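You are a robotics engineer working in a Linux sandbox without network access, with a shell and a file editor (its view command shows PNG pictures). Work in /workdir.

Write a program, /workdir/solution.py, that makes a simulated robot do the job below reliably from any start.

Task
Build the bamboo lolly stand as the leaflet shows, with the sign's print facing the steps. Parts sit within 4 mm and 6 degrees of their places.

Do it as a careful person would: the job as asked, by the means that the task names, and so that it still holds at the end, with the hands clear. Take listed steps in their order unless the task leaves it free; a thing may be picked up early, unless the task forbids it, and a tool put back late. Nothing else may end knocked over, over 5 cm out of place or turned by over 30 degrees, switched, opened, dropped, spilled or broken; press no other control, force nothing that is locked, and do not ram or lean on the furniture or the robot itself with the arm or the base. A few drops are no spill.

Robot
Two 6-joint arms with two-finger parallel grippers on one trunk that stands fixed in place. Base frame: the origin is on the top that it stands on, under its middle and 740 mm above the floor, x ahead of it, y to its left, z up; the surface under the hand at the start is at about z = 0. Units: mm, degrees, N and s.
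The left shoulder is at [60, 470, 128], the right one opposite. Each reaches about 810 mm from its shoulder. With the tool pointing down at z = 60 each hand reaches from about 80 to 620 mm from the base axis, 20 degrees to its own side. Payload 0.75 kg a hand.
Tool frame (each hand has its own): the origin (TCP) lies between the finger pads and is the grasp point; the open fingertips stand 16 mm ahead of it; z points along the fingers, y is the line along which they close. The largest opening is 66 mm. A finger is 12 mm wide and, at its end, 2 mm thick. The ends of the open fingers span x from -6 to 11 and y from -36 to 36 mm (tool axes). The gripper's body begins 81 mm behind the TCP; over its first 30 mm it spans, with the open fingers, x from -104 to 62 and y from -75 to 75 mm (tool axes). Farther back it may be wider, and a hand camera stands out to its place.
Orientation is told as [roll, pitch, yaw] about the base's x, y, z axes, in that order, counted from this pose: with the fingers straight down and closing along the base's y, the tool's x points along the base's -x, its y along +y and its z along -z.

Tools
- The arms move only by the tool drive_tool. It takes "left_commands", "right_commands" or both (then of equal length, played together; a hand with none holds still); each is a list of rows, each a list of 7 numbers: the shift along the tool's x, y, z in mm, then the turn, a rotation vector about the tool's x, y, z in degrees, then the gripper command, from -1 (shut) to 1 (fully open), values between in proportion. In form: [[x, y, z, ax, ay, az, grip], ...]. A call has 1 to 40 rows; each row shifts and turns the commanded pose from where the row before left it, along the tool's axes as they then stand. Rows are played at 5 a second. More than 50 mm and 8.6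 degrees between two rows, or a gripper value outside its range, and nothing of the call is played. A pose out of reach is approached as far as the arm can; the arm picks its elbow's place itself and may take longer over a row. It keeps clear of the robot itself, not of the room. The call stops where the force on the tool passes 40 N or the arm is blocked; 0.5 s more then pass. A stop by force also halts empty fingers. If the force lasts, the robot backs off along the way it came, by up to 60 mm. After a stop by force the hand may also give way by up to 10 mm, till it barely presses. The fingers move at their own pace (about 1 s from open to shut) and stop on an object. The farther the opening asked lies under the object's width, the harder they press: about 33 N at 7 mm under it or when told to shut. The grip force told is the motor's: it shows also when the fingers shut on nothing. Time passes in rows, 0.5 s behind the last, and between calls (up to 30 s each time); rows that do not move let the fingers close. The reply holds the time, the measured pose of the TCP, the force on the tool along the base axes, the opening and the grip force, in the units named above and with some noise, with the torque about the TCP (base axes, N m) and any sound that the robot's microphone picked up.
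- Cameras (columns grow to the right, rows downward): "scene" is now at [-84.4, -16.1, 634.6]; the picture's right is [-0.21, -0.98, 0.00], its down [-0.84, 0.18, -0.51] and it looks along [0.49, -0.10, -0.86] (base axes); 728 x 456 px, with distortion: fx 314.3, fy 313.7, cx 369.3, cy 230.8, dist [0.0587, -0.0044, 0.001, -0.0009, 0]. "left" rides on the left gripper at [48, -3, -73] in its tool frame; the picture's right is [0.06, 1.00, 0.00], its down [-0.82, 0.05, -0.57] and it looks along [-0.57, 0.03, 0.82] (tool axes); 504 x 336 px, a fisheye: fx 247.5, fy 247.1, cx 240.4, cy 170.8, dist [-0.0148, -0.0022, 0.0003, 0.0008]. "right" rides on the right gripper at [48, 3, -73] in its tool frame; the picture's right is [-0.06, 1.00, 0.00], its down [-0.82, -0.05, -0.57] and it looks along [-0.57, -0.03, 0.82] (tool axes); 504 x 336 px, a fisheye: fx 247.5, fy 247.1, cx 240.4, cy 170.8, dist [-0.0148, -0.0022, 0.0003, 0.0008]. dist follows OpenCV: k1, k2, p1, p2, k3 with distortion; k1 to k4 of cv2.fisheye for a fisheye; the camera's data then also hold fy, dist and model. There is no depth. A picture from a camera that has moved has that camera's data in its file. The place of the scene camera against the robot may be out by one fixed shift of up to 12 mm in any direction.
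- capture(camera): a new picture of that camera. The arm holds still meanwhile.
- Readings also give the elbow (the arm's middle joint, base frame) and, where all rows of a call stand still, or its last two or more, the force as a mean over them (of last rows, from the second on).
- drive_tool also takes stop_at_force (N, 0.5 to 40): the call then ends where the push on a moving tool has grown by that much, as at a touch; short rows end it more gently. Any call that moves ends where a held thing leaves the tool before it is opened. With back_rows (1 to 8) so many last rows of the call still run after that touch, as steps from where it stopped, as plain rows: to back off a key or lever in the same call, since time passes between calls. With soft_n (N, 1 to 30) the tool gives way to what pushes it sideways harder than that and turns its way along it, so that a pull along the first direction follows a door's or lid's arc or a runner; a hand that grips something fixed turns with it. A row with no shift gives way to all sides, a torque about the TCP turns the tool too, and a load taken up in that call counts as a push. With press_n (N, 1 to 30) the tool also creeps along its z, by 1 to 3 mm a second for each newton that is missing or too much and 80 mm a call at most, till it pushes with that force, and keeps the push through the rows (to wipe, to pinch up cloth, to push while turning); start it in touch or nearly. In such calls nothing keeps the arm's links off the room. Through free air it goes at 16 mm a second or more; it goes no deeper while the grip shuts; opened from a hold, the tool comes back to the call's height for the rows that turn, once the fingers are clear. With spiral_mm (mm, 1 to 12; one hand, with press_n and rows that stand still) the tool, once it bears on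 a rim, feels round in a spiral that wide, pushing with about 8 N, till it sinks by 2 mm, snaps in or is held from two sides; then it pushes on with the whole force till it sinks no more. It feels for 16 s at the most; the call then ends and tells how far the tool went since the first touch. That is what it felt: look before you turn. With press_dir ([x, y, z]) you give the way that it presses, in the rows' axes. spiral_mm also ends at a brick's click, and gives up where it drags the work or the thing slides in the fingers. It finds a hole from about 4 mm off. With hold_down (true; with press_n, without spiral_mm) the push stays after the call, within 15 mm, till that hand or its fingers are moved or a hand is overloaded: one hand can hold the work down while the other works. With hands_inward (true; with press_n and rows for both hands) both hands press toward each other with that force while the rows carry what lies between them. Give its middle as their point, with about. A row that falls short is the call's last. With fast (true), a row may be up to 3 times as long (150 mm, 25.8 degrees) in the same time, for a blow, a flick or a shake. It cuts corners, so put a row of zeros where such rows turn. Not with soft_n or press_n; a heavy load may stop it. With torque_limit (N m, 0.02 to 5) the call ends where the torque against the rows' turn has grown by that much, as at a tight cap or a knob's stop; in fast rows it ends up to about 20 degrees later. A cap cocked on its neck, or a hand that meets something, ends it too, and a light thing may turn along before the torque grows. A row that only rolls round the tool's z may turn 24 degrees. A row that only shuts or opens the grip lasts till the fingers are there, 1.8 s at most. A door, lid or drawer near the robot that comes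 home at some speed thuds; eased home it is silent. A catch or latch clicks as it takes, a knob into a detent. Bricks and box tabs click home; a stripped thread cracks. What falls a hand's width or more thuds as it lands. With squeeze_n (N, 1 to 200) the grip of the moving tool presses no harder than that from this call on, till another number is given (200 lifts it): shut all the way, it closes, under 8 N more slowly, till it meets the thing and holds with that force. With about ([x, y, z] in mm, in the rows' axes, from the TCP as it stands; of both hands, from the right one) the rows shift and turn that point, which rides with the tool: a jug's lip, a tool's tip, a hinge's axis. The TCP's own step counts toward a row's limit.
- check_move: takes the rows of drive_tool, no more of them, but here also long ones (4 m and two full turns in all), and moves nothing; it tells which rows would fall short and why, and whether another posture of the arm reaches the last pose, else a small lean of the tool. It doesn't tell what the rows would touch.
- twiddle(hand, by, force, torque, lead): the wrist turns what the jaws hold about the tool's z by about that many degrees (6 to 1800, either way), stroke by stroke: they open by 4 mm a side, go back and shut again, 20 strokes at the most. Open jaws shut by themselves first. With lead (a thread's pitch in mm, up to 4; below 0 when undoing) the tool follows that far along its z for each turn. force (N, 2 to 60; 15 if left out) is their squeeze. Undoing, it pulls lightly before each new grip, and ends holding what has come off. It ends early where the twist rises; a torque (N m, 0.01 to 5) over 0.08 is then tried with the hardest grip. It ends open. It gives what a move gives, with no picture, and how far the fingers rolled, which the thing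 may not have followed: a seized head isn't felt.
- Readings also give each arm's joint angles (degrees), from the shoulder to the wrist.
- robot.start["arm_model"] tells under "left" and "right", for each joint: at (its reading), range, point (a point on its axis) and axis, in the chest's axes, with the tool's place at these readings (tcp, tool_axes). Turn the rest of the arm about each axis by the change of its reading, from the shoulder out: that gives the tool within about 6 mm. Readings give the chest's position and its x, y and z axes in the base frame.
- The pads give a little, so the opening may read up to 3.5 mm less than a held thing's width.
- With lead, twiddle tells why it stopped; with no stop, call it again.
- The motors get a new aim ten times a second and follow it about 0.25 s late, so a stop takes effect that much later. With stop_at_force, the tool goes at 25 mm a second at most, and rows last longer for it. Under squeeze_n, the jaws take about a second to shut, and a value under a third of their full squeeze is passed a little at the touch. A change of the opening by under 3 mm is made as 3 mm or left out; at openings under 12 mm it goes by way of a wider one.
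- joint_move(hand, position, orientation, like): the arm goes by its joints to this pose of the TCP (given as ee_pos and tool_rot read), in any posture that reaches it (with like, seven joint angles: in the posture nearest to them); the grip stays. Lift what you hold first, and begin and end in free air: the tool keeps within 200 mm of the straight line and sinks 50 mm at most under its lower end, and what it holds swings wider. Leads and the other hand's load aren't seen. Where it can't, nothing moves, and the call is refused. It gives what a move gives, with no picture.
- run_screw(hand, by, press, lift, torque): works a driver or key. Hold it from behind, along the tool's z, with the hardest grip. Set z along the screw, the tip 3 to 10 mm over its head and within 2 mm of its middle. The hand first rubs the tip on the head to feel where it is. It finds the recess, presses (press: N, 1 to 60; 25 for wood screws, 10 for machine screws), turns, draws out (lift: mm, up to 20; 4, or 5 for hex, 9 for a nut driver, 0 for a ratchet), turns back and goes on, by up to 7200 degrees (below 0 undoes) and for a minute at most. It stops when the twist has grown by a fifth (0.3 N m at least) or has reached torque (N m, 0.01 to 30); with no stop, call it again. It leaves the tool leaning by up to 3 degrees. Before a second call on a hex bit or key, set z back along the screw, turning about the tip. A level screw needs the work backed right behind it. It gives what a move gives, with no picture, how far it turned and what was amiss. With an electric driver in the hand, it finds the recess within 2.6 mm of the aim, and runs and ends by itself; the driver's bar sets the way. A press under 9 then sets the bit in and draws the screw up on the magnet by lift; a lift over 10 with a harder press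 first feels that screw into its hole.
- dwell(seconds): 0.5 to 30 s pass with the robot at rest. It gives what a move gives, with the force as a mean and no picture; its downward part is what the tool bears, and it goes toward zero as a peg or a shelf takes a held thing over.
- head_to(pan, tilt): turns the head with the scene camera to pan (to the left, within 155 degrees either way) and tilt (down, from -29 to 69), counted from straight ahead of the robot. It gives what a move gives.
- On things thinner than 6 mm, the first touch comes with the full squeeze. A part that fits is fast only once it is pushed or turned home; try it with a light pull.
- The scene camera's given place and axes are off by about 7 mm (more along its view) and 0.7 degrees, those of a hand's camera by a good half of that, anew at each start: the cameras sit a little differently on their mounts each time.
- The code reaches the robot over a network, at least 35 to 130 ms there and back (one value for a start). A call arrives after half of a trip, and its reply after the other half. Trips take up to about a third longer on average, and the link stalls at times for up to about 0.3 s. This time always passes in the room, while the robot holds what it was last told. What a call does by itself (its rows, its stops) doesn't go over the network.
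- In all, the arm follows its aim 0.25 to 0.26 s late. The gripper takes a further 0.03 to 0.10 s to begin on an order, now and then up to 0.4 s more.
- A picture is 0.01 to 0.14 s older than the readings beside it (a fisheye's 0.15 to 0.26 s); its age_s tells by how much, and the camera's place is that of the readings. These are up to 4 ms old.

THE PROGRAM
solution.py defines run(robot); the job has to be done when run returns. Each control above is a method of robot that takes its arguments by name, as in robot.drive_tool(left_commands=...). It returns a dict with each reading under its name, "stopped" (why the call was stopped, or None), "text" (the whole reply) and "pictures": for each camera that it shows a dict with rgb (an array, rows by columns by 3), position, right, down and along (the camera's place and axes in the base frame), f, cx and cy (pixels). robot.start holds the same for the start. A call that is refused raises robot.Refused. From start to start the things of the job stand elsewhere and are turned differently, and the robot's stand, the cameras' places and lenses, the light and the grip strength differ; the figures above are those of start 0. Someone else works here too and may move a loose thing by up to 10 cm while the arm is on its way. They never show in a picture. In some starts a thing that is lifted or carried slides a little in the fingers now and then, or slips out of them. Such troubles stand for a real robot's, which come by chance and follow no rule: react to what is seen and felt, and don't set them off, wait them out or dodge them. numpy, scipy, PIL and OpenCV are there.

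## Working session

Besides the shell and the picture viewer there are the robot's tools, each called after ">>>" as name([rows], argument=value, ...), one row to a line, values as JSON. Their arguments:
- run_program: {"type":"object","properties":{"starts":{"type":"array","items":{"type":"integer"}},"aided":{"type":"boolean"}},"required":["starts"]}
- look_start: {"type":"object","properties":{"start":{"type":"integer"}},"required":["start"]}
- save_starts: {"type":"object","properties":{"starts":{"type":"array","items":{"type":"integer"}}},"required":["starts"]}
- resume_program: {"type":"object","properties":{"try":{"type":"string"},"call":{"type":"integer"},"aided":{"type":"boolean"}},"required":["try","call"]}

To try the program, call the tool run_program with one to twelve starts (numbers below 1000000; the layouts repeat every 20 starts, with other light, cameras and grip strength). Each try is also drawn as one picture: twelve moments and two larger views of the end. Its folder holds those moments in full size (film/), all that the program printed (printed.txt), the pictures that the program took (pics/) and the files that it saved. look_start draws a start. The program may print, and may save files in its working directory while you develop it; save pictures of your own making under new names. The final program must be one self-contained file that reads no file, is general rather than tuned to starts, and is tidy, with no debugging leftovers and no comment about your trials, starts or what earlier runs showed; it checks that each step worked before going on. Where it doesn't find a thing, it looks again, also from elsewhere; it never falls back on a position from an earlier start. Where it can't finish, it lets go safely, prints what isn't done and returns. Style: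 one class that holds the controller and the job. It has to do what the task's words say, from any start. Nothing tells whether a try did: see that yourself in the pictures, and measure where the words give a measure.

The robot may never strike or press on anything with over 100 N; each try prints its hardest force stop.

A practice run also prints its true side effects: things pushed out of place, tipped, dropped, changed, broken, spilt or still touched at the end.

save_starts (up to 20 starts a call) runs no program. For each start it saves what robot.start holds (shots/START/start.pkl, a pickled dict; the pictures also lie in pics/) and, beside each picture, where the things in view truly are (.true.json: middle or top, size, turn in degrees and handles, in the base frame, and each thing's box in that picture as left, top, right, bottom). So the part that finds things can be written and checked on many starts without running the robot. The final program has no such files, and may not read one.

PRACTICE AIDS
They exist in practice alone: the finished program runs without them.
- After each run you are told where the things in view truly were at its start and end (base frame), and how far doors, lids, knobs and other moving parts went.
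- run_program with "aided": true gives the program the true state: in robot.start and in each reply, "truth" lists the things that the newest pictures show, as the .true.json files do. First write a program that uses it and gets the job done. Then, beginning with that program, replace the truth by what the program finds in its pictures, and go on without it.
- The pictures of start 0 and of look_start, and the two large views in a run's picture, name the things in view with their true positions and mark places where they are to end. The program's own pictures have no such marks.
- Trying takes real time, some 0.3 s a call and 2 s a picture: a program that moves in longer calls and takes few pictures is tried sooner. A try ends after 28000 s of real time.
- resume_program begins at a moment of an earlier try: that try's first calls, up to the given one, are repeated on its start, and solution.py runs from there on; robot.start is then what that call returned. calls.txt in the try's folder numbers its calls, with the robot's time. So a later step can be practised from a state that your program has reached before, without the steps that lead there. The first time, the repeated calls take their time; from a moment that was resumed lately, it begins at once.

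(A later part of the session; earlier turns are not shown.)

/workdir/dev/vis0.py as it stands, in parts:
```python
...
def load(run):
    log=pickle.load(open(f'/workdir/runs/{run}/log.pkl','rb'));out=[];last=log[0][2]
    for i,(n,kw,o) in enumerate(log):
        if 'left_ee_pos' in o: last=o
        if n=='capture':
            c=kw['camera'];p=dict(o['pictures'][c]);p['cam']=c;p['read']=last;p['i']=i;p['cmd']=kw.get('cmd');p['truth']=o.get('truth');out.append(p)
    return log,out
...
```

View /workdir/dev/m1.png

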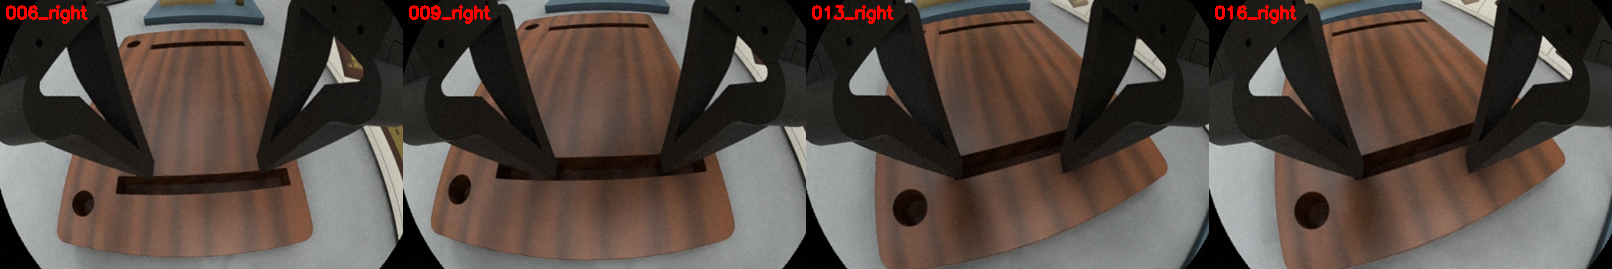

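```bash
cd /workdir && ls -la . dev runs && wc -l dev/*.py
```

```text
.:
total 40
drwxr-xr-x  7 agent agent 4096 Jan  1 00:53 .
drwxr-xr-x 22 root  root  4096 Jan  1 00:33 ..
drwxr-xr-x  2 agent agent 4096 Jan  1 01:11 dev
drwxr-xr-x  2 agent agent 4096 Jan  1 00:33 pics
drwxr-xr-x  7 agent agent 4096 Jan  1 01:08 runs
drwxr-xr-x 22 agent agent 4096 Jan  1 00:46 shots
-rw-r--r--  1 agent agent 4579 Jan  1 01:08 solution.py
drwxr-xr-x  3 agent agent 4096 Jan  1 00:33 start0

dev:
total 12368
drwxr-xr-x 2 agent agent    4096 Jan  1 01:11 .
drwxr-xr-x 7 agent agent    4096 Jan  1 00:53 ..
-rw-r--r-- 1 agent agent    2832 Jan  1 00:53 e2.py
-rw-r--r-- 1 agent agent    2876 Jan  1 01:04 e3.py
-rw-r--r-- 1 agent agent    1469 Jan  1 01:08 e4.py
-rw-r--r-- 1 agent agent    2027 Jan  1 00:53 exp_base.py
-rw-r--r-- 1 agent agent    1213 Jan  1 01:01 kin0.py
-rw-r--r-- 1 agent agent  659917 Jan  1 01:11 m1.png
-rw-r--r-- 1 agent agent 2222668 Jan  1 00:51 m2.png
-rw-r--r-- 1 agent agent     687 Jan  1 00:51 mont.py
-rw-r--r-- 1 agent agent     736 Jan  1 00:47 ov.py
-rw-r--r-- 1 agent agent 1884626 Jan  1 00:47 ov0.png
-rw-r--r-- 1 agent agent 1868605 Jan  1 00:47 ov12.png
-rw-r--r-- 1 agent agent 1956886 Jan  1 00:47 ov16.png
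-rw-r--r-- 1 agent agent 1964633 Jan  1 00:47 ov4.png
-rw-r--r-- 1 agent agent 1980874 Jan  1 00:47 ov8.png
-rw-r--r-- 1 agent agent    5719 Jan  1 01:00 res0.pkl
-rw-r--r-- 1 agent agent    7191 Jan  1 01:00 res1.pkl
-rw-r--r-- 1 agent agent     142 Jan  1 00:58 t1.py
-rw-r--r-- 1 agent agent     576 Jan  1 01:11 t10.py
-rw-r--r-- 1 agent agent     894 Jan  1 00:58 t2.py
-rw-r--r-- 1 agent agent     800 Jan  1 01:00 t3.py
-rw-r--r-- 1 agent agent    1980 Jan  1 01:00 t4.py
-rw-r--r-- 1 agent agent     766 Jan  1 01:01 t5.py
-rw-r--r-- 1 agent agent     652 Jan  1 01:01 t6.py
-rw-r--r-- 1 agent agent    2134 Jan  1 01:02 t7.py
-rw-r--r-- 1 agent agent    1628 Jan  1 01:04 t8.py
-rw-r--r-- 1 agent agent     916 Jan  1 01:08 t9.py
-rw-r--r-- 1 agent agent    2327 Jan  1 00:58 vis0.py
-rw-r--r-- 1 agent agent   10897 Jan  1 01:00 vis1.py

runs:
total 28
drwxr-xr-x 7 agent agent 4096 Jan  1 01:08 .
drwxr-xr-x 7 agent agent 4096 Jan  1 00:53 ..
drwxr-xr-x 3 agent agent 4096 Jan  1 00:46 002_start1
drwxr-xr-x 4 agent agent 4096 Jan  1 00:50 003_start0
drwxr-xr-x 4 agent agent 4096 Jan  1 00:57 004_start0
drwxr-xr-x 4 agent agent 4096 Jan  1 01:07 005_start0
drwxr-xr-x 4 agent agent 4096 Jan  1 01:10 006_start0
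   48 dev/e2.py
   45 dev/e3.py
   26 dev/e4.py
   38 dev/exp_base.py
   26 dev/kin0.py
   14 dev/mont.py
   14 dev/ov.py
    4 dev/t1.py
    8 dev/t10.py
   17 dev/t2.py
   16 dev/t3.py
   36 dev/t4.py
   13 dev/t5.py
   12 dev/t6.py
   34 dev/t7.py
   25 dev/t8.py
   13 dev/t9.py
   43 dev/vis0.py
  168 dev/vis1.py
  600 total
```

```bash
cd /workdir && cat dev/vis0.py dev/vis1.py
```

```text
import numpy as np, cv2, pickle, json
from scipy.spatial import ConvexHull
from scipy.spatial.transform import Rotation as Rot
TABLE,WOOD,BLUE,CANE,HOLE,HAND,ANY=range(7)
def pose(p=(0,0,0),yaw=0):
    T=np.eye(4);T[:3,:3]=Rot.from_euler('z',yaw,degrees=True).as_matrix();T[:3,3]=p;return T
def twist(v):
    T=np.eye(4);T[:3,:3]=Rot.from_rotvec(np.radians(v[3:])).as_matrix();T[:3,3]=v[:3];return T
def untwist(T): return np.r_[T[:3,3],Rot.from_matrix(T[:3,:3]).as_rotvec(degrees=True)]
def app(T,P): return P@T[:3,:3].T+T[:3,3]
inv=np.linalg.inv
def campose(p):
    T=np.eye(4);T[:3,:3]=Rot.from_matrix(np.c_[p['right'],p['down'],p['along']]).as_matrix();T[:3,3]=p['position'];return T
def project(p,P):
    x,y,z=P[...,0],P[...,1],P[...,2];k=p['dist']
    if p['model']=='fisheye':
        r=np.hypot(x,y)+1e-9;t=np.arctan2(r,z);t2=np.minimum(t*t,2.5)
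        s=t*(1+t2*(k[0]+t2*(k[1]+t2*(k[2]+t2*k[3]))))/r;u,v=x*s,y*s
    else:
        z=np.maximum(z,1);x=x/z;y=y/z;r2=np.minimum(x*x+y*y,4);s=1+r2*(k[0]+r2*(k[1]+r2*k[4]))
        u=x*s+2*k[2]*x*y+k[3]*(r2+2*x*x);v=y*s+k[2]*(r2+2*y*y)+2*k[3]*x*y
    return np.stack([p['f']*u+p['cx'],p['fy']*v+p['cy']],-1)
def rays(p,uv):
    K=np.array([[p['f'],0,p['cx']],[0,p['fy'],p['cy']],[0,0,1]]);k=p['dist']
    if p['model']=='fisheye':
        x=(uv[:,0]-p['cx'])/p['f'];y=(uv[:,1]-p['cy'])/p['fy'];d=np.hypot(x,y)+1e-9;t=d.copy()
        for _ in range(5):
            t2=t*t;t=d/(1+t2*(k[0]+t2*(k[1]+t2*(k[2]+t2*k[3]))))
        return np.c_[x*np.sin(t)/d,y*np.sin(t)/d,np.cos(t)]
    q=cv2.undistortPoints(uv[:,None].astype(float),K,np.array(k))[:,0];q=np.c_[q,np.ones(len(q))]
    return q/np.linalg.norm(q,axis=1)[:,None]
def load(run):
    log=pickle.load(open(f'/workdir/runs/{run}/log.pkl','rb'));out=[];last=log[0][2]
    for i,(n,kw,o) in enumerate(log):
        if 'left_ee_pos' in o: last=o
        if n=='capture':
            c=kw['camera'];p=dict(o['pictures'][c]);p['cam']=c;p['read']=last;p['i']=i;p['cmd']=kw.get('cmd');p['truth']=o.get('truth');out.append(p)
    return log,out
def rectify(p,T,xr,yr,res=0.25):
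    # T: plane frame in camera frame
    X,Y=np.meshgrid(np.arange(xr[0],xr[1],res),np.arange(yr[1],yr[0],-res))
    uv=project(p,app(T,np.stack([X,Y,0*X],-1))).astype(np.float32)
    return cv2.remap(p['rgb'],uv[...,0],uv[...,1],cv2.INTER_CUBIC)
from vis0 import *
from scipy.ndimage import map_coordinates
G0=dict(b_r=10,slot_x=80,slot_w=13.5,slot_y0=-75,slot_y1=39,hole_x=103,hole_y=63,hole_r=9.5,
 s_l=113,s_t=12,st1=37.7,st2=75.3,h1=41,h2=66,h3=91,ty1=-38,ty2=0,ty3=38,t_w=12,t_h=12,t_m=6,t_top=8,t_tx=8,
 p_r=8.5,p_bore=5,p_h=150,
 r_r=6,r_hx=80,r_hw=13.5,r_hv=13.5,r_sx=55,r_sl=11,r_sw=3,r_t=9,r_z=18,r_y0=-87.5,r_p=62,r_w=32,
 rb_h=8,rb_r=2,bat_x=55,bat_w=8,bat_y0=-110,bat_y1=60,hold_w=24,hold_l=240,sign_y=95,sign_h=60,sign_t=12,
 pb_r=10,pb_sy=-34.5,pb_py=72.5,pb_x=50,peg_x=103,peg_r=4,peg_l=13)
def ring(x0,x1,y0,y1,r=0,n=4):
    if r==0: return np.array([[x1,y1],[x0,y1],[x0,y0],[x1,y0]],float)
    out=[]
    for k,(cx,cy) in enumerate([(x1-r,y1-r),(x0+r,y1-r),(x0+r,y0+r),(x1-r,y0+r)]):
        a=np.radians(90*k+np.linspace(0,90,n+1));out.append(np.c_[cx+r*np.cos(a),cy+r*np.sin(a)])
    return np.vstack(out)
def circle(x,y,r,n=24):
    a=np.arange(n)*2*np.pi/n;return np.c_[x+r*np.cos(a),y+r*np.sin(a)]
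def loft(mat,lo,z0,z1,hi=None):
    hi=lo if hi is None else hi;n=len(lo)
    A=np.c_[lo,np.full(n,z0)];B=np.c_[hi,np.full(n,z1)];A2=np.roll(A,-1,0);B2=np.roll(B,-1,0)
    N=np.cross(A2-A,B-A);N/=np.linalg.norm(N,axis=1)[:,None];up=np.tile([0,0,1.],(n,1))
    planes=np.vstack([np.c_[N,(N*A).sum(1)],[0,0,1,z1],[0,0,-1,-z0]])
    E=np.stack([B,B2,N,up],1)
    if mat!=HOLE: E=np.concatenate([E,np.stack([A,A2,N,-up],1),np.stack([A,B,N,np.roll(N,1,0)],1)])
    V=np.vstack([A,B]);c=(V.min(0)+V.max(0))/2
    return dict(mat=mat,planes=planes,edges=E,c=c,r=np.linalg.norm(V-c,axis=1).max())
def shapes(G):
    g=type('g',(),G);S={}
    dec=lambda poly,z:loft(HOLE,poly,z-1,z+.02)
    S['base']=[loft(WOOD,ring(-130,130,-85,85,g.b_r),0,24)]
    for s in(-1,1):
        S['base']+=[dec(ring(s*g.slot_x-g.slot_w/2,s*g.slot_x+g.slot_w/2,g.slot_y0,g.slot_y1),24),dec(circle(s*g.hole_x,g.hole_y,g.hole_r),24)]
    y0=-g.s_l/2;t=g.s_t/2;S['side']=[]
    for a,b,h,ty in((y0,y0+g.st1,g.h1,g.ty1),(y0+g.st1,y0+g.st2,g.h2,g.ty2),(y0+g.st2,-y0,g.h3,g.ty3)):
        w=ring(-t,t,ty-g.t_w/2,ty+g.t_w/2)
        S['side']+=[loft(CANE,ring(-t,t,a,b),0,h),loft(CANE,w,h-.01,h+g.t_m),loft(CANE,w,h+g.t_m,h+g.t_h,ring(-g.t_tx/2,g.t_tx/2,ty-g.t_top/2,ty+g.t_top/2))]
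    S['pole']=[loft(CANE,circle(0,0,g.p_r),0,g.p_h),dec(circle(0,0,g.p_bore,16),g.p_h)]
    S['rail']=[loft(CANE,ring(-115,115,-g.r_w/2,g.r_w/2,g.r_r,3),0,g.r_t)]
    S['rail']+=[dec(ring(s*g.r_hx-g.r_hw/2,s*g.r_hx+g.r_hw/2,-g.r_hv/2,g.r_hv/2),g.r_t) for s in(-1,1)]
    S['rail']+=[dec(ring(s*g.r_sx-g.r_sl/2,s*g.r_sx+g.r_sl/2,-g.r_sw/2,g.r_sw/2),g.r_t) for s in(-1,0,1)]
    S['sign']=[loft(CANE,ring(-115,115,-g.sign_t/2,g.sign_t/2),0,g.sign_h)]+[loft(CANE,circle(s*g.peg_x,0,g.peg_r,12),-g.peg_l,0) for s in(-1,1)]
    S['pboard']=[loft(BLUE,ring(-125,125,-110,110,g.pb_r),0,16)]
    S['rboard']=[loft(BLUE,ring(-130,130,-115,115,g.rb_r,2),0,g.rb_h),loft(BLUE,ring(-g.hold_l/2,g.hold_l/2,g.sign_y-g.hold_w/2,g.sign_y+g.hold_w/2),g.rb_h-1,24)]
    S['rboard']+=[loft(BLUE,ring(s*g.bat_x-g.bat_w/2,s*g.bat_x+g.bat_w/2,g.bat_y0,g.bat_y1),g.rb_h-1,g.r_z) for s in(-1,1)]
    return S
def layout(G,W):
    g=type('g',(),G)
    B=[('base',W['base']),('pboard',W['pboard']),('rboard',W['rboard'])]
    for s in(-1,1): B+=[('side',W['pboard']@pose([s*g.pb_x,g.pb_sy,5])),('pole',W['pboard']@pose([s*g.pb_x,g.pb_py,5]))]
    B+=[('rail',W['rboard']@pose([0,g.r_y0+k*g.r_p,g.r_z])) for k in range(3)]
    B+=[('sign',W.get('sign',W['rboard']@pose([0,g.sign_y,24])))]
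    return B
def cast(S,bodies,Tc,D):
    """first hits of camera-frame rays D: distance, material, world normal, body"""
    n=len(D);Dw=D@Tc[:3,:3].T;t=np.where(Dw[:,2]<-1e-3,-Tc[2,3]/np.minimum(Dw[:,2],-1e-3),5e3)
    H=Tc[:3,3]+Dw*t[:,None];mat=np.where((t<5e3)&(abs(H[:,0]-300)<380)&(abs(H[:,1])<650),TABLE,ANY)
    N=np.tile([0,0,1.],(n,1));who=np.full(n,-1)
    for b,(kind,T) in enumerate(bodies):
        M=inv(T)@Tc;o=M[:3,3];d=D@M[:3,:3].T
        for s in S[kind]:
            c=s['c']-o;c2=c@c-s['r']**2
            i=np.flatnonzero(d@c>np.sqrt(c2)) if c2>0 else np.arange(n)
            if not len(i): continue
            pl=s['planes'];den=d[i]@pl[:,:3].T;q=(pl[:,3]-pl[:,:3]@o)/np.where(abs(den)<1e-12,1e-12,den)
            ent=np.where(den<0,q,-1e9);f=ent.argmax(1);t0=ent[np.arange(len(i)),f];t1=np.where(den>=0,q,1e9).min(1)
            ok=(t0<t1)&(t0>0)&(t0<t[i]);i=i[ok]
            t[i]=t0[ok];mat[i]=s['mat'];N[i]=pl[f[ok],:3]@T[:3,:3].T;who[i]=b
    return t,mat,N,who
def samples(p,S,bodies,Tc,use,gap=4):
    out=[];H,W=p['rgb'].shape[:2]
    for b in use:
        kind,T=bodies[b];E=np.concatenate([s['edges'] for s in S[kind]]);M=inv(Tc)@T;o=inv(M)[:3,3]
        v=o-E[:,0];f1=(v*E[:,2]).sum(1)>0;f2=(v*E[:,3]).sum(1)>0
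        e=np.flatnonzero((f1!=f2)|(f1&f2&((E[:,2]*E[:,3]).sum(1)<0.5)))
        A,B=app(M,E[e,0]),app(M,E[e,1]);mid=(A+B)/2
        L=np.linalg.norm(project(p,A)-project(p,mid),axis=1)+np.linalg.norm(project(p,B)-project(p,mid),axis=1)
        k=np.clip(np.round(L/gap+.2),0,120).astype(int);ei=np.repeat(e,k)
        fr=(np.arange(k.sum())-np.repeat(np.cumsum(k)-k,k)+.5)/np.repeat(k,k)
        d=E[ei,1]-E[ei,0];X=E[ei,0]+d*fr[:,None];P=app(M,X)
        uv=project(p,P);tg=project(p,app(M,X+.05*d/np.linalg.norm(d,axis=1)[:,None]))-uv
        tg/=np.linalg.norm(tg,axis=1)[:,None]+1e-12
        out.append((np.full(len(ei),b),ei,fr,X,P,uv,np.c_[-tg[:,1],tg[:,0]]))
    s=dict(zip(('b','e','fr','X','P','uv','n'),map(np.concatenate,zip(*out))))
    keep=lambda m:{k:v[m] for k,v in s.items()}
    s=keep((s['uv']>4).all(1)&(s['uv']<[W-5,H-5]).all(1)&(s['P'][:,2]>5))
    n=len(s['b']);r=np.linalg.norm(s['P'],axis=1);offs=(-.4,.4,-2.5,2.5)
    t,mat,N,who=cast(S,bodies,Tc,np.vstack([s['P']/r[:,None]]+[rays(p,s['uv']+o*s['n']) for o in offs]))
    t=t.reshape(5,n);mat=mat.reshape(5,n);N=N.reshape(5,n,3)
    s['m']=mat[1:3].T;s['up']=N[1:3,:,2].T
    crease=(mat[1]==mat[2])
    same=lambda i,j:(mat[i]==mat[j])&((N[i]*N[j]).sum(1)>.6)
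    wide=np.where(crease,same(1,3)&same(2,4)&(abs(N[1,:,2]-N[2,:,2])>.6),(mat[1]==mat[3])&(mat[2]==mat[4]))
    return keep((t[0]>r-.6)&wide)
MEAN={TABLE:(0,0,0),WOOD:(.45,-.22,-.55),BLUE:(-.33,.1,-.6),CANE:(.17,-.7,-.1),HOLE:(.15,-.15,-1.7),HAND:(.03,-.05,-1.6)}
SD={TABLE:(.05,.06,.35),WOOD:(.16,.12,.45),BLUE:(.12,.1,.5),CANE:(.09,.3,.5),HOLE:(.35,.35,.6),HAND:(.07,.09,.4)}
def feats(c):
    c=c+4;return np.stack([np.log(c[...,0]/c[...,1]),np.log(c[...,2]/c[...,1]),np.log(c.mean(-1))],-1)
def prepare(p,S,bodies,Tc):
    im=cv2.GaussianBlur(p['rgb'].astype(np.float32),(0,0),.7);F=feats(im);H,W=im.shape[:2]
    uv=np.mgrid[6:W:10,6:H:10].reshape(2,-1).T;_,mat,_,_=cast(S,bodies,Tc,rays(p,uv.astype(float)))
    f=F[uv[:,1],uv[:,0]];ok=(mat<=BLUE)&(f[:,2]>np.log(55))
    ref=np.array([MEAN[m] for m in(TABLE,WOOD,BLUE)])[mat[ok]]
    d=f[ok]-ref;w=np.median(d,0)
    for bw in(.15,.08,.05,.05):
        k=np.exp(-.5*(((d-w)/[bw,bw,bw*6])**2).sum(1))*np.where(mat[ok]==TABLE,3,1);w=k@d/k.sum()
    F=F-w;L=np.stack([np.exp(-.5*(((F-MEAN[m])/SD[m])**2).sum(-1))/np.prod(SD[m]) for m in range(6)]+[np.ones((H,W))*.3],-1)
    L/=L.sum(-1,keepdims=True)
    L[...,HOLE]=np.maximum(L[...,HOLE],1/(1+np.exp((F[...,2]+.9)*6))*(1-.0*L[...,HAND]))
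    L[...,ANY]=1-L[...,[WOOD,BLUE,CANE]].sum(-1)
    p['im']=im;p['F']=F;p['L']=L.astype(np.float32);p['white']=w
def look(a,uv):
    sh=uv.shape[:-1];q=uv.reshape(sh[0],-1,2).astype(np.float32)
    return np.dstack([cv2.remap(np.ascontiguousarray(a[...,k:k+4]),q,None,cv2.INTER_LINEAR) for k in range(0,a.shape[2],4)]).reshape(*sh,-1)
def search(p,s,R):
    t=np.arange(-R-3,R+3.1,.5);uv=s['uv'][:,None]+t[None,:,None]*s['n'][:,None]
    c=look(p['im'],uv);L=look(p['L'],uv);n=len(c);i=np.arange(n)
    d=c[:,2:]-c[:,:-2];g=np.linalg.norm(d,axis=2)[:,4:-4]
    a=L[i,:,s['m'][:,0]][:,:-10];b=L[i,:,s['m'][:,1]][:,10:]
    v=c.mean(2);rel=(v[:,10:]-v[:,:-10])/(v[:,10:]+v[:,:-10]+8)
    want=np.where(s['m'][:,0]==s['m'][:,1],np.sign(s['up'][:,1]-s['up'][:,0]),(s['m'][:,0]==HOLE)*1.-(s['m'][:,1]==HOLE))
    pol=np.where(want[:,None]!=0,np.clip(want[:,None]*rel/.12,0,1),1)
    q=(np.sqrt(a*b)*pol*g/(g+3))[:,1:-1];t=t[6:-6]
    peak=(g[:,1:-1]>=g[:,:-2])&(g[:,1:-1]>g[:,2:])
    sc=q*peak*g[:,1:-1]**.3*np.exp(-.5*(t/(.8*R))**2);j=sc.argmax(1)
    g0,g1,g2=g[i,j],g[i,j+1],g[i,j+2]
    off=t[j]+.25*(g2-g0)/np.maximum(2*g1-g0-g2,1e-6)
    ok=(q[i,j]>.25)&peak[i,j]
    s['to']=s['uv']+np.where(ok,off,0)[:,None]*s['n'];s['q']=np.where(ok,q[i,j],0)
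    return s
def jac(p,P,n):
    u=project(p,P);return np.stack([((project(p,P+e)-u)*n).sum(1) for e in np.eye(3)*.01],1)/.01
def coarse(p,S,bodies,Tc,use,sd=(8,8,8,3,3,3),seed=0):
    s=samples(p,S,bodies,Tc,use,6);m=s['m'][:,0]!=s['m'][:,1];s={k:v[m] for k,v in s.items()}
    rng=np.random.default_rng(seed);k=rng.permutation(len(s['b']))[:250];s={a:v[k] for a,v in s.items()}
    mu=np.zeros(6);C=np.diag(np.square(sd));i=np.arange(len(k));H,W=p['L'].shape[:2]
    for blur in(8,6,5,4,3,2.5,2,1.5):
        L=cv2.GaussianBlur(p['L'],(0,0),blur);v=rng.multivariate_normal(mu,C,400)
        R=Rot.from_rotvec(v[:,3:],degrees=True).as_matrix()
        uv=project(p,np.einsum('knj,kji->kni',s['P'][None]-v[:,None,:3],R))
        def at(o,m):
            q=np.round(uv+o*s['n']).astype(int);return L[np.clip(q[...,1],0,H-1),np.clip(q[...,0],0,W-1),m]
        o=1+blur*.7;a,b=s['m'].T
        sc=(np.maximum(at(-o,a)-at(o,a),0)*np.maximum(at(o,b)-at(-o,b),0))**.5
        sc=sc.mean(1)-.002*((v/sd)**2).sum(1);top=v[np.argsort(-sc)[:30]]
        mu=top[:15].mean(0);C=np.cov(top.T)*1.2+np.diag(np.square(sd))*.002
    return Tc@twist(mu)
def refine(p,S,bodies,Tc,use,Rs=(10,6,4,3,2.5),sd=(20,20,20,6,6,6)):
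    T0=Tc
    for R in Rs:
        s=search(p,samples(p,S,bodies,Tc,use),R);Xw=app(Tc,s['P'])
        for it in range(4):
            P=app(inv(Tc),Xw);r=((project(p,P)-s['to'])*s['n']).sum(1);g=jac(p,P,s['n'])
            J=np.c_[-g,np.radians(np.cross(g,P))];c=max(.5,R/(3+2*it));w=s['q']/(1+(r/c)**2)/.5**2
            Pi=np.diag(1/np.square(sd));Hs=J.T@(J*w[:,None])
            Tc=Tc@twist(-np.linalg.solve(Hs+Pi,J.T@(w*r)+Pi@untwist(inv(T0)@Tc)))
    s['r']=r;s['H']=Hs
    return Tc,s
def draw(p,S,bodies,Tc,s=None,z=2):
    im=cv2.resize(p['rgb'][:,:,::-1],None,fx=z,fy=z,interpolation=cv2.INTER_CUBIC)
    q=samples(p,S,bodies,Tc,range(len(bodies)),2) if s is None else s
    for k,u in enumerate(q['uv']):
        col=(0,255,0) if s is None or (s['q'][k]>0 and abs(s['r'][k])<1) else ((0,0,255) if s['q'][k]>0 else (255,0,255))
        cv2.circle(im,tuple(np.round((u+.5)*z-.5).astype(int)),1,col,-1)
    return im
def grid(ims,cols):
    H=max(i.shape[0] for i in ims);W=max(i.shape[1] for i in ims)
    ims=[np.pad(i,((0,H-i.shape[0]),(0,W-i.shape[1]),(0,0))) for i in ims]
    while len(ims)%cols: ims.append(np.zeros_like(ims[0]))
    return np.vstack([np.hstack(ims[k:k+cols]) for k in range(0,len(ims),cols)])
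```

```bash
cd /workdir && cat dev/kin0.py dev/exp_base.py dev/e4.py dev/mont.py
```

```text
from vis0 import *
R0=np.diag([-1.,1,-1])
def rpy(r): return Rot.from_euler('xyz',r,degrees=True).as_matrix()@R0
def T_(p,R):
    T=np.eye(4);T[:3,:3]=R;T[:3,3]=p;return T
JI=[0,1,3,4,5,6]
class Arm:
    def __init__(s,start,h):
        m=start['arm_model'][h];c=np.array([0,0,128.])
        s.q0=np.array(m['at'])[JI];s.pt=np.array(m['point'])[JI]+c;s.ax=np.array(m['axis'])[JI];s.ax/=np.linalg.norm(s.ax,axis=1)[:,None]
        s.T0=T_(np.array(m['tcp'])+c,Rot.from_matrix(np.array(m['tool_axes']).T).as_matrix())
    def fk(s,q):
        T=np.eye(4);A=[];P=[]
        Rs=Rot.from_rotvec(s.ax*np.radians(q-s.q0)[:,None]).as_matrix()
        for j in range(6):
            A.append(T[:3,:3]@s.ax[j]);P.append(app(T,s.pt[j]));T=T@T_(s.pt[j]-Rs[j]@s.pt[j],Rs[j])
        T=T@s.T0;A=np.array(A);P=np.array(P)
        J=np.vstack([np.radians(np.cross(A,T[:3,3]-P)).T,A.T])
        return T,J,A,P
    def ik(s,T,q):
        for _ in range(20):
            F,J,_,_=s.fk(q);e=np.r_[T[:3,3]-F[:3,3],Rot.from_matrix(T[:3,:3]@F[:3,:3].T).as_rotvec(degrees=True)]
            q=q+np.linalg.solve(J,e)
            if abs(e).max()<1e-4:break
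        return q
def reading(o,h): return T_(o[h+'_ee_pos'],rpy(o[h+'_tool_rot']))
import numpy as np, pickle, time
from scipy.spatial.transform import Rotation as Rot
R0=np.diag([-1.,1,-1])
def rpy(r): return Rot.from_euler('xyz',r,degrees=True).as_matrix()@R0
def T_(p,R):
    T=np.eye(4);T[:3,:3]=R;T[:3,3]=p;return T
class C:
    def __init__(s,robot):
        s.r=robot; s.last=robot.start; s.log=[('start',{},robot.start)]
        s.cmd={h:s.meas(h) for h in('left','right')}
        s.g={'left':1,'right':1}
        s.T={}
        for t in robot.start.get('truth',[]): s.T.setdefault(t['name'],[]).append(t)
    def meas(s,h): return (np.array(s.last[h+'_ee_pos'],float),rpy(s.last[h+'_tool_rot']))
    def call(s,name,**kw):
        o=getattr(s.r,name)(**kw); s.log.append((name,dict(kw,cmd={h:T_(*s.cmd[h]) for h in s.cmd}),o))
        if 'left_ee_pos' in o: s.last=o
        return o
    def go(s,h,p,r,step=30,hold=0,quiet=False,**kw):
        p0,Ra=s.cmd[h]; p=np.array(p,float); Rb=rpy(r) if np.size(r)==3 else r
        rv=Rot.from_matrix(Ra.T@Rb).as_rotvec(degrees=True)
        n=int(max(1,np.ceil(np.linalg.norm(p-p0)/step),np.ceil(np.linalg.norm(rv)/7)))
        rows=[];R=Ra
        for i in range(n):
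            rows.append(list(R.T@(p-p0)/n)+list(rv/n)+[s.g[h]])
            R=R@Rot.from_rotvec(rv/n,degrees=True).as_matrix()
        rows+=[[0]*6+[s.g[h]]]*hold
        s.cmd[h]=(p,Rb)
        o=s.call('drive_tool',**{h+'_commands':rows},**kw)
        if not quiet: print(h,'cmd',p.round(1),np.round(r,1) if np.size(r)==3 else '','got',o[h+'_ee_pos'],o[h+'_tool_rot'],o[h+'_force'],o['stopped'],'w',o[h+'_gripper_width'],'t',o['clock'])
        if np.linalg.norm(s.meas(h)[0]-p)>25 or o['stopped']:
            print('RESET',[l for l in o['text'].split('\n') if not l.startswith(('left_','right_','chest','head'))]); s.cmd[h]=s.meas(h)
        return o
    def cap(s,c):
        return s.call('capture',camera=c)
    def save(s): pickle.dump(s.log,open('log.pkl','wb'))
def frame(t):
    return T_([t['centre'][0],t['centre'][1],0],Rot.from_euler('z',t['yaw'],degrees=True).as_matrix())
OFF={'right':np.array([1.14,0.56,-0.49,-3.35,1.02,-0.34]),'left':np.array([0.83,-0.29,0.43,-0.79,-1.56,-0.23])}
def run(robot):
    c=C(robot); c.arm={h:Arm(robot.start,h) for h in('left','right')}
    try: body(c)
    finally: c.save()
def qnow(c,h): return np.array(c.last[h+'_joint angles'])[JI]
def tgo(c,h,p,r,**kw):
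    a=c.arm[h];q=a.ik(T_(p,rpy(r)),qnow(c,h));T=a.fk(q-OFF[h])[0]
    return c.go(h,T[:3,3],T[:3,:3],**kw)
def body(c):
    c.call('head_to',pan=0,tilt=58)
    c.go('left',[300,350,300],[0,0,0]);
    h='right';c.g[h]=0.6
    tgo(c,h,[345,-141,120],[0,0,93]);tgo(c,h,[345,-141,60],[0,0,93],hold=5);c.cap(h);tgo(c,h,[345,-141,22],[0,0,93],hold=5,step=5);c.cap(h);c.cap('scene')
    tgo(c,h,[265,-120,22],[0,0,70],hold=5,step=5);c.cap(h);c.cap('scene')
    tgo(c,h,[200,-90,22],[0,0,45],hold=5,step=5);c.cap(h);c.cap('scene')
    tgo(c,h,[200,-90,150],[0,0,45],hold=5,step=10);c.cap('scene')
    P=np.array([250,-100,150.]);c.go(h,P,[0,0,60]);c.call('dwell',seconds=25)
    rad=np.array([190,370,0.]);rad/=np.linalg.norm(rad);tan=np.array([-rad[1],rad[0],0]);dn=np.array([0,0,-1.])
    for name,d in(('tan',tan),('rad',rad),('down',dn)):
        out=[]
        for k in list(range(1,21))+list(range(19,-1,-1)):
            o=c.go(h,P+d*k*.4*(1 if name!='down' else 2),[0,0,60],quiet=True)
            e=np.array(o[h+'_ee_pos'])-P;out.append([e@tan,e@rad,e@dn])
        print(name);print(np.round(out,1).T.tolist())
        c.call('dwell',seconds=25)
import sys, cv2, numpy as np
# usage: mont.py out scale cols rot files...
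out,sc,cols,rot=sys.argv[1],float(sys.argv[2]),int(sys.argv[3]),int(sys.argv[4])
ims=[]
for f in sys.argv[5:]:
    im=cv2.imread(f)
    if rot and 'scene' not in f: im=im[::-1,::-1]
    im=cv2.resize(im,None,fx=sc,fy=sc,interpolation=cv2.INTER_CUBIC)
    cv2.putText(im,f.split('/')[-1][:-4],(5,18),0,0.55,(0,0,255),2)
    ims.append(im)
H=max(i.shape[0] for i in ims);W=max(i.shape[1] for i in ims)
ims=[np.pad(i,((0,H-i.shape[0]),(0,W-i.shape[1]),(0,0))) for i in ims]
while len(ims)%cols: ims.append(np.zeros_like(ims[0]))
cv2.imwrite(out,np.vstack([np.hstack(ims[k:k+cols]) for k in range(0,len(ims),cols)]))
```

View /workdir/start0/pics/000_scene.png

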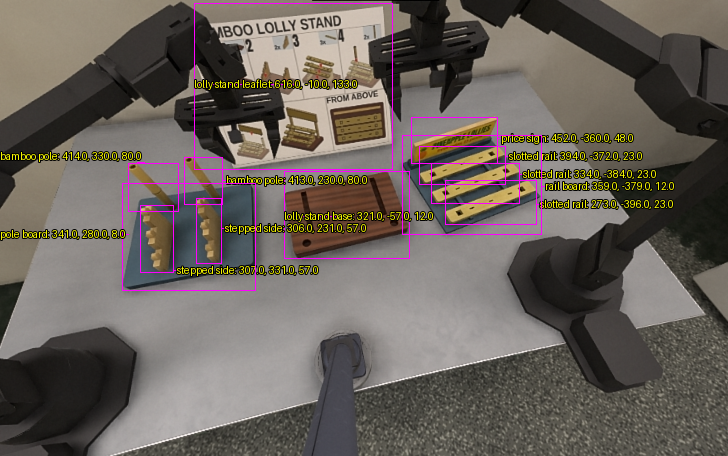

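```bash
cd /workdir && ls runs/006_start0 runs/006_start0/* | head -60; cat runs/006_start0/printed.txt | head -40; cat shots/0/pics/000_scene.true.json | head -120; python -c "
import pickle;G,res=pickle.load(open('dev/res1.pkl','rb'));print({k:round(float(v),2) for k,v in G.items()})"
```

```text
runs/006_start0/calls.txt
runs/006_start0/film.png
runs/006_start0/log.pkl
runs/006_start0/printed.txt
runs/006_start0/solution.py

runs/006_start0:
calls.txt
film
film.png
log.pkl
pics
printed.txt
solution.py

runs/006_start0/film:
00_0s.png
01_12s.png
02_18s.png
03_25s.png
04_57s.png
05_69s.png
06_80s.png
07_116s.png
08_129s.png
09_177s.png
10_197s.png
11_227s.png

runs/006_start0/pics:
000_left.json
000_left.png
000_right.json
000_right.png
000_scene.json
000_scene.png
006_right.json
006_right.png
009_right.json
009_right.png
010_scene.json
010_scene.png
013_right.json
013_right.png
014_scene.json
014_scene.png
016_right.json
016_right.png
017_scene.json
017_scene.png
019_scene.json
019_scene.png
left cmd [300. 350. 300.] [0 0 0] got [302.9, 346.7, 297.5] [-0.3, 0.0, -0.1] [6.7, -4.0, 4.2] None w 65.9 t 3.9
right cmd [ 344.  -138.2  122.1]  got [342.8, -136.9, 129.7] [1.0, -3.3, 90.3] [0.9, 1.6, 3.3] None w 53.0 t 7.1
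right cmd [ 344.7 -138.6   62.2]  got [344.0, -138.0, 68.6] [1.1, -3.4, 90.1] [0.2, 0.1, 4.0] None w 53.0 t 9.1
right cmd [ 345.3 -138.8   24.3]  got [347.0, -136.8, 42.3] [0.5, -3.6, 90.4] [-1.3, -2.6, 26.3] None w 53.8 t 12.4
right cmd [ 264.6 -117.8   24.1]  got [291.3, -126.1, 40.8] [-0.1, -3.8, 66.9] [18.7, -7.3, 22.0] None w 50.4 t 17.7
RESET ['clock: 17.7', "right joints allow a turn about the tool's z of: [180.0, -160.0]"]
right cmd [199.2 -87.9  24.1]  got [278.3, -120.0, 40.8] [-0.3, -3.3, 60.9] [0.1, 1.5, 0.8] stopped in row 7 (right hand): the force on the tool passed its limit at 40 N (the readings are from after the stop); the commanded pose is now the measured one w 53.0 t 19.8
RESET ['clock: 19.8', "right joints allow a turn about the tool's z of: [170.0, -170.0]", 'stops so far: 1, the hardest at 40 N', 'stopped in row 7 (right hand): the force on the tool passed its limit at 40 N (the readings are from after the stop); the commanded pose is now the measured one']
right cmd [197.4 -87.6 151.8]  got [199.7, -89.8, 139.9] [2.6, 1.5, 43.0] [0.5, 1.1, -4.6] None w 53.1 t 24.7
right cmd [ 250. -100.  150.] [ 0  0 60] got [247.4, -100.6, 153.4] [0.1, -0.6, 60.0] [-5.4, -7.8, -2.9] None w 53.1 t 26.0
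tan
[[0.6, 0.6, 0.5, 0.5, 0.5, 0.6, 0.6, 1.0, 1.1, 1.4, 1.6, 2.0, 2.7, 3.1, 3.2, 3.4, 4.0, 4.8, 5.2, 5.2, 5.3, 5.3, 5.4, 5.4, 5.4, 5.2, 5.0, 4.9, 4.9, 4.0, 3.9, 3.9, 3.8, 2.1, 2.0, 1.5, 1.5, 1.3, 1.2, 1.0], [-0.2, -0.2, -0.1, -0.3, -0.3, -0.4, -0.4, -0.5, -0.5, -0.5, -0.5, -0.5, -0.7, -0.7, -0.8, -0.8, -0.7, -0.5, -0.5, -0.5, -0.6, -0.6, -0.6, -0.6, -0.6, -0.6, -0.7, -0.7, -0.7, -0.7, -0.8, -0.8, -0.7, -0.7, -0.7, -0.6, -0.6, -0.7, -0.6, -0.7], [-2.9, -2.8, -2.8, -2.7, -2.5, -2.4, -2.0, -1.9, -1.8, -1.9, -1.9, -1.8, -2.0, -1.9, -1.9, -1.6, -1.6, -1.5, -1.4, -1.4, -1.3, -1.3, -1.2, -1.1, -1.0, -1.0, -0.9, -0.9, -0.9, -0.8, -0.8, -0.7, -0.7, -1.1, -1.1, -0.8, -0.8, -0.7, -0.7, -0.8]]
rad
[[-0.2, -0.2, -0.2, -0.2, -0.3, -0.3, -0.8, -0.7, -0.7, -0.7, -0.6, -0.6, -0.6, -0.9, -0.9, -0.9, -0.9, -0.9, -0.9, -1.0, -1.1, -1.1, -1.1, -1.1, -1.1, -1.1, -1.1, -1.1, -1.2, -1.1, -1.1, -1.0, -1.0, -1.0, -1.0, -1.0, -1.0, -1.1, -1.2, -1.2], [-0.6, -0.6, -0.4, -0.4, -0.3, -0.2, 0.5, 1.2, 1.4, 1.5, 2.2, 2.5, 2.6, 3.6, 3.7, 3.9, 4.1, 5.0, 5.2, 5.9, 6.0, 6.1, 6.2, 6.0, 6.0, 5.9, 5.3, 5.1, 5.0, 4.8, 4.3, 3.7, 3.5, 2.9, 2.7, 2.6, 2.4, 1.4, 0.4, 0.4], [0.0, 0.0, -0.1, -0.1, -0.2, -0.2, -1.0, -2.3, -2.4, -2.6, -3.5, -3.7, -3.7, -4.4, -4.5, -4.1, -4.2, -3.4, -3.4, -2.4, -2.4, -2.5, -2.5, -2.3, -2.1, -2.0, -1.5, -1.3, -1.1, -1.0, 0.1, 0.4, 0.5, 1.4, 1.5, 1.6, 1.7, 3.2, 4.3, 4.3]]
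down
[[-1.3, -1.3, -1.3, -1.3, -1.3, -1.2, -1.3, -1.3, -1.3, -1.3, -1.2, -1.1, -1.2, -1.1, -1.1, -1.0, -1.1, -1.0, -1.0, -1.0, -1.0, -1.2, -1.1, -1.1, -1.0, -1.0, -1.0, -0.9, -1.0, -0.7, -0.7, -0.7, -0.6, -0.6, -0.9, -1.0, -0.8, -1.0, -1.0, -0.9], [0.0, 0.1, 0.2, 0.2, 0.2, 0.3, -0.3, -0.1, 0.1, -0.1, -0.1, -0.2, -0.3, -0.3, -0.6, -0.7, -0.6, -0.7, -0.5, -0.2, -0.2, -0.3, -0.3, -0.4, -0.8, -0.8, -1.4, -1.3, -1.6, -1.6, -1.6, -2.4, -2.3, -2.1, -2.2, -2.4, -1.5, -1.6, -1.7, -2.2], [3.1, 3.5, 3.6, 4.3, 4.4, 4.5, 6.0, 6.1, 6.5, 7.1, 8.2, 8.3, 9.1, 9.4, 9.8, 10.3, 11.6, 12.4, 12.5, 12.7, 12.8, 12.7, 12.7, 12.7, 12.8, 12.7, 12.6, 12.4, 12.0, 11.8, 11.6, 11.5, 11.2, 10.3, 9.4, 9.1, 7.9, 7.4, 7.1, 6.5]]
{"time_s": 0.0, "things": [{"name": "lolly stand base", "centre": [321.0, -57.0, 12.0], "size": [260.0, 170.0, 24.0], "yaw": 93.0, "tilt": 0, "foot_top_z": [0.0, 24.0], "box": [284, 171, 409, 258]}, {"name": "stepped side", "centre": [307.0, 331.0, 57.0], "size": [12.0, 113.0, 103.0], "yaw": -90.0, "tilt": 0, "foot_top_z": [5.0, 108.0], "box": [140, 205, 173, 272]}, {"name": "bamboo pole", "centre": [414.0, 330.0, 80.0], "size": [18.0, 17.0, 150.0], "yaw": -90.0, "tilt": 0, "foot_top_z": [5.0, 155.0], "box": [128, 163, 178, 211]}, {"name": "stepped side", "centre": [306.0, 231.0, 57.0], "size": [12.0, 113.0, 103.0], "yaw": -90.0, "tilt": 0, "foot_top_z": [5.0, 108.0], "box": [196, 198, 221, 263]}, {"name": "bamboo pole", "centre": [413.0, 230.0, 80.0], "size": [18.0, 17.0, 150.0], "yaw": -90.0, "tilt": 0, "foot_top_z": [5.0, 155.0], "box": [184, 157, 222, 204]}, {"name": "slotted rail", "centre": [273.0, -396.0, 23.0], "size": [230.0, 32.0, 9.0], "yaw": -79.0, "tilt": 0, "foot_top_z": [18.0, 27.0], "box": [445, 180, 536, 224]}, {"name": "slotted rail", "centre": [334.0, -384.0, 23.0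], "size": [230.0, 32.0, 9.0], "yaw": -79.0, "tilt": 0, "foot_top_z": [18.0, 27.0], "box": [431, 163, 519, 203]}, {"name": "slotted rail", "centre": [394.0, -372.0, 23.0], "size": [230.0, 32.0, 9.0], "yaw": -79.0, "tilt": 0, "foot_top_z": [18.0, 27.0], "box": [419, 146, 505, 184]}, {"name": "price sign", "centre": [452.0, -360.0, 48.0], "size": [230.0, 12.0, 73.0], "yaw": -79.0, "tilt": 0, "foot_top_z": [11.0, 84.0], "box": [411, 117, 497, 163]}, {"name": "pole board", "centre": [341.0, 280.0, 8.0], "size": [250.0, 220.0, 16.0], "yaw": -90.0, "tilt": 0, "foot_top_z": [0.0, 16.0], "box": [122, 183, 255, 290]}, {"name": "lolly stand leaflet", "centre": [616.0, -10.0, 133.0], "size": [420.0, 193.0, 265.0], "yaw": -90.0, "tilt": 0, "foot_top_z": [0.0, 265.0], "box": [194, 3, 392, 169]}, {"name": "rail board", "centre": [359.0, -379.0, 12.0], "size": [260.0, 230.0, 24.0], "yaw": -79.0, "tilt": 0, "foot_top_z": [0.0, 24.0], "box": [402, 135, 541, 234]}]}{'b_r': 8.08, 'slot_x': 85.06, 'slot_w': 12.86, 'slot_y0': -75.5, 'slot_y1': 38.65, 'hole_x': 100.0, 'hole_y': 64.05, 'hole_r': 9.52, 's_l': 112.54, 's_t': 11.69, 'st1': 37.59, 'st2': 75.26, 'h1': 39.62, 'h2': 64.77, 'h3': 89.86, 'ty1': -37.66, 'ty2': -0.07, 'ty3': 37.63, 't_w': 11.7, 't_h': 13.53, 't_m': 9.57, 't_top': 7.07, 't_tx': 6.89, 'p_r': 8.87, 'p_bore': 5.2, 'p_h': 149.63, 'r_r': 5.02, 'r_hx': 85.05, 'r_hw': 13.14, 'r_hv': 13.2, 'r_sx': 52.03, 'r_sl': 11.33, 'r_sw': 3.11, 'r_t': 8.54, 'r_z': 18.01, 'r_y0': -88.01, 'r_p': 62.05, 'r_w': 31.98, 'rb_h': 6.48, 'rb_r': 2.28, 'bat_x': 59.91, 'bat_w': 9.84, 'bat_y0': -110.24, 'bat_y1': 59.28, 'hold_w': 25.5, 'hold_l': 236.96, 'sign_y': 95.47, 'sign_h': 58.4, 'sign_t': 11.14, 'pb_r': 7.9, 'pb_sy': -35.12, 'pb_py': 71.93, 'pb_x': 50.01, 'peg_x': 103.0, 'peg_r': 4.0, 'peg_l': 13.0}
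```

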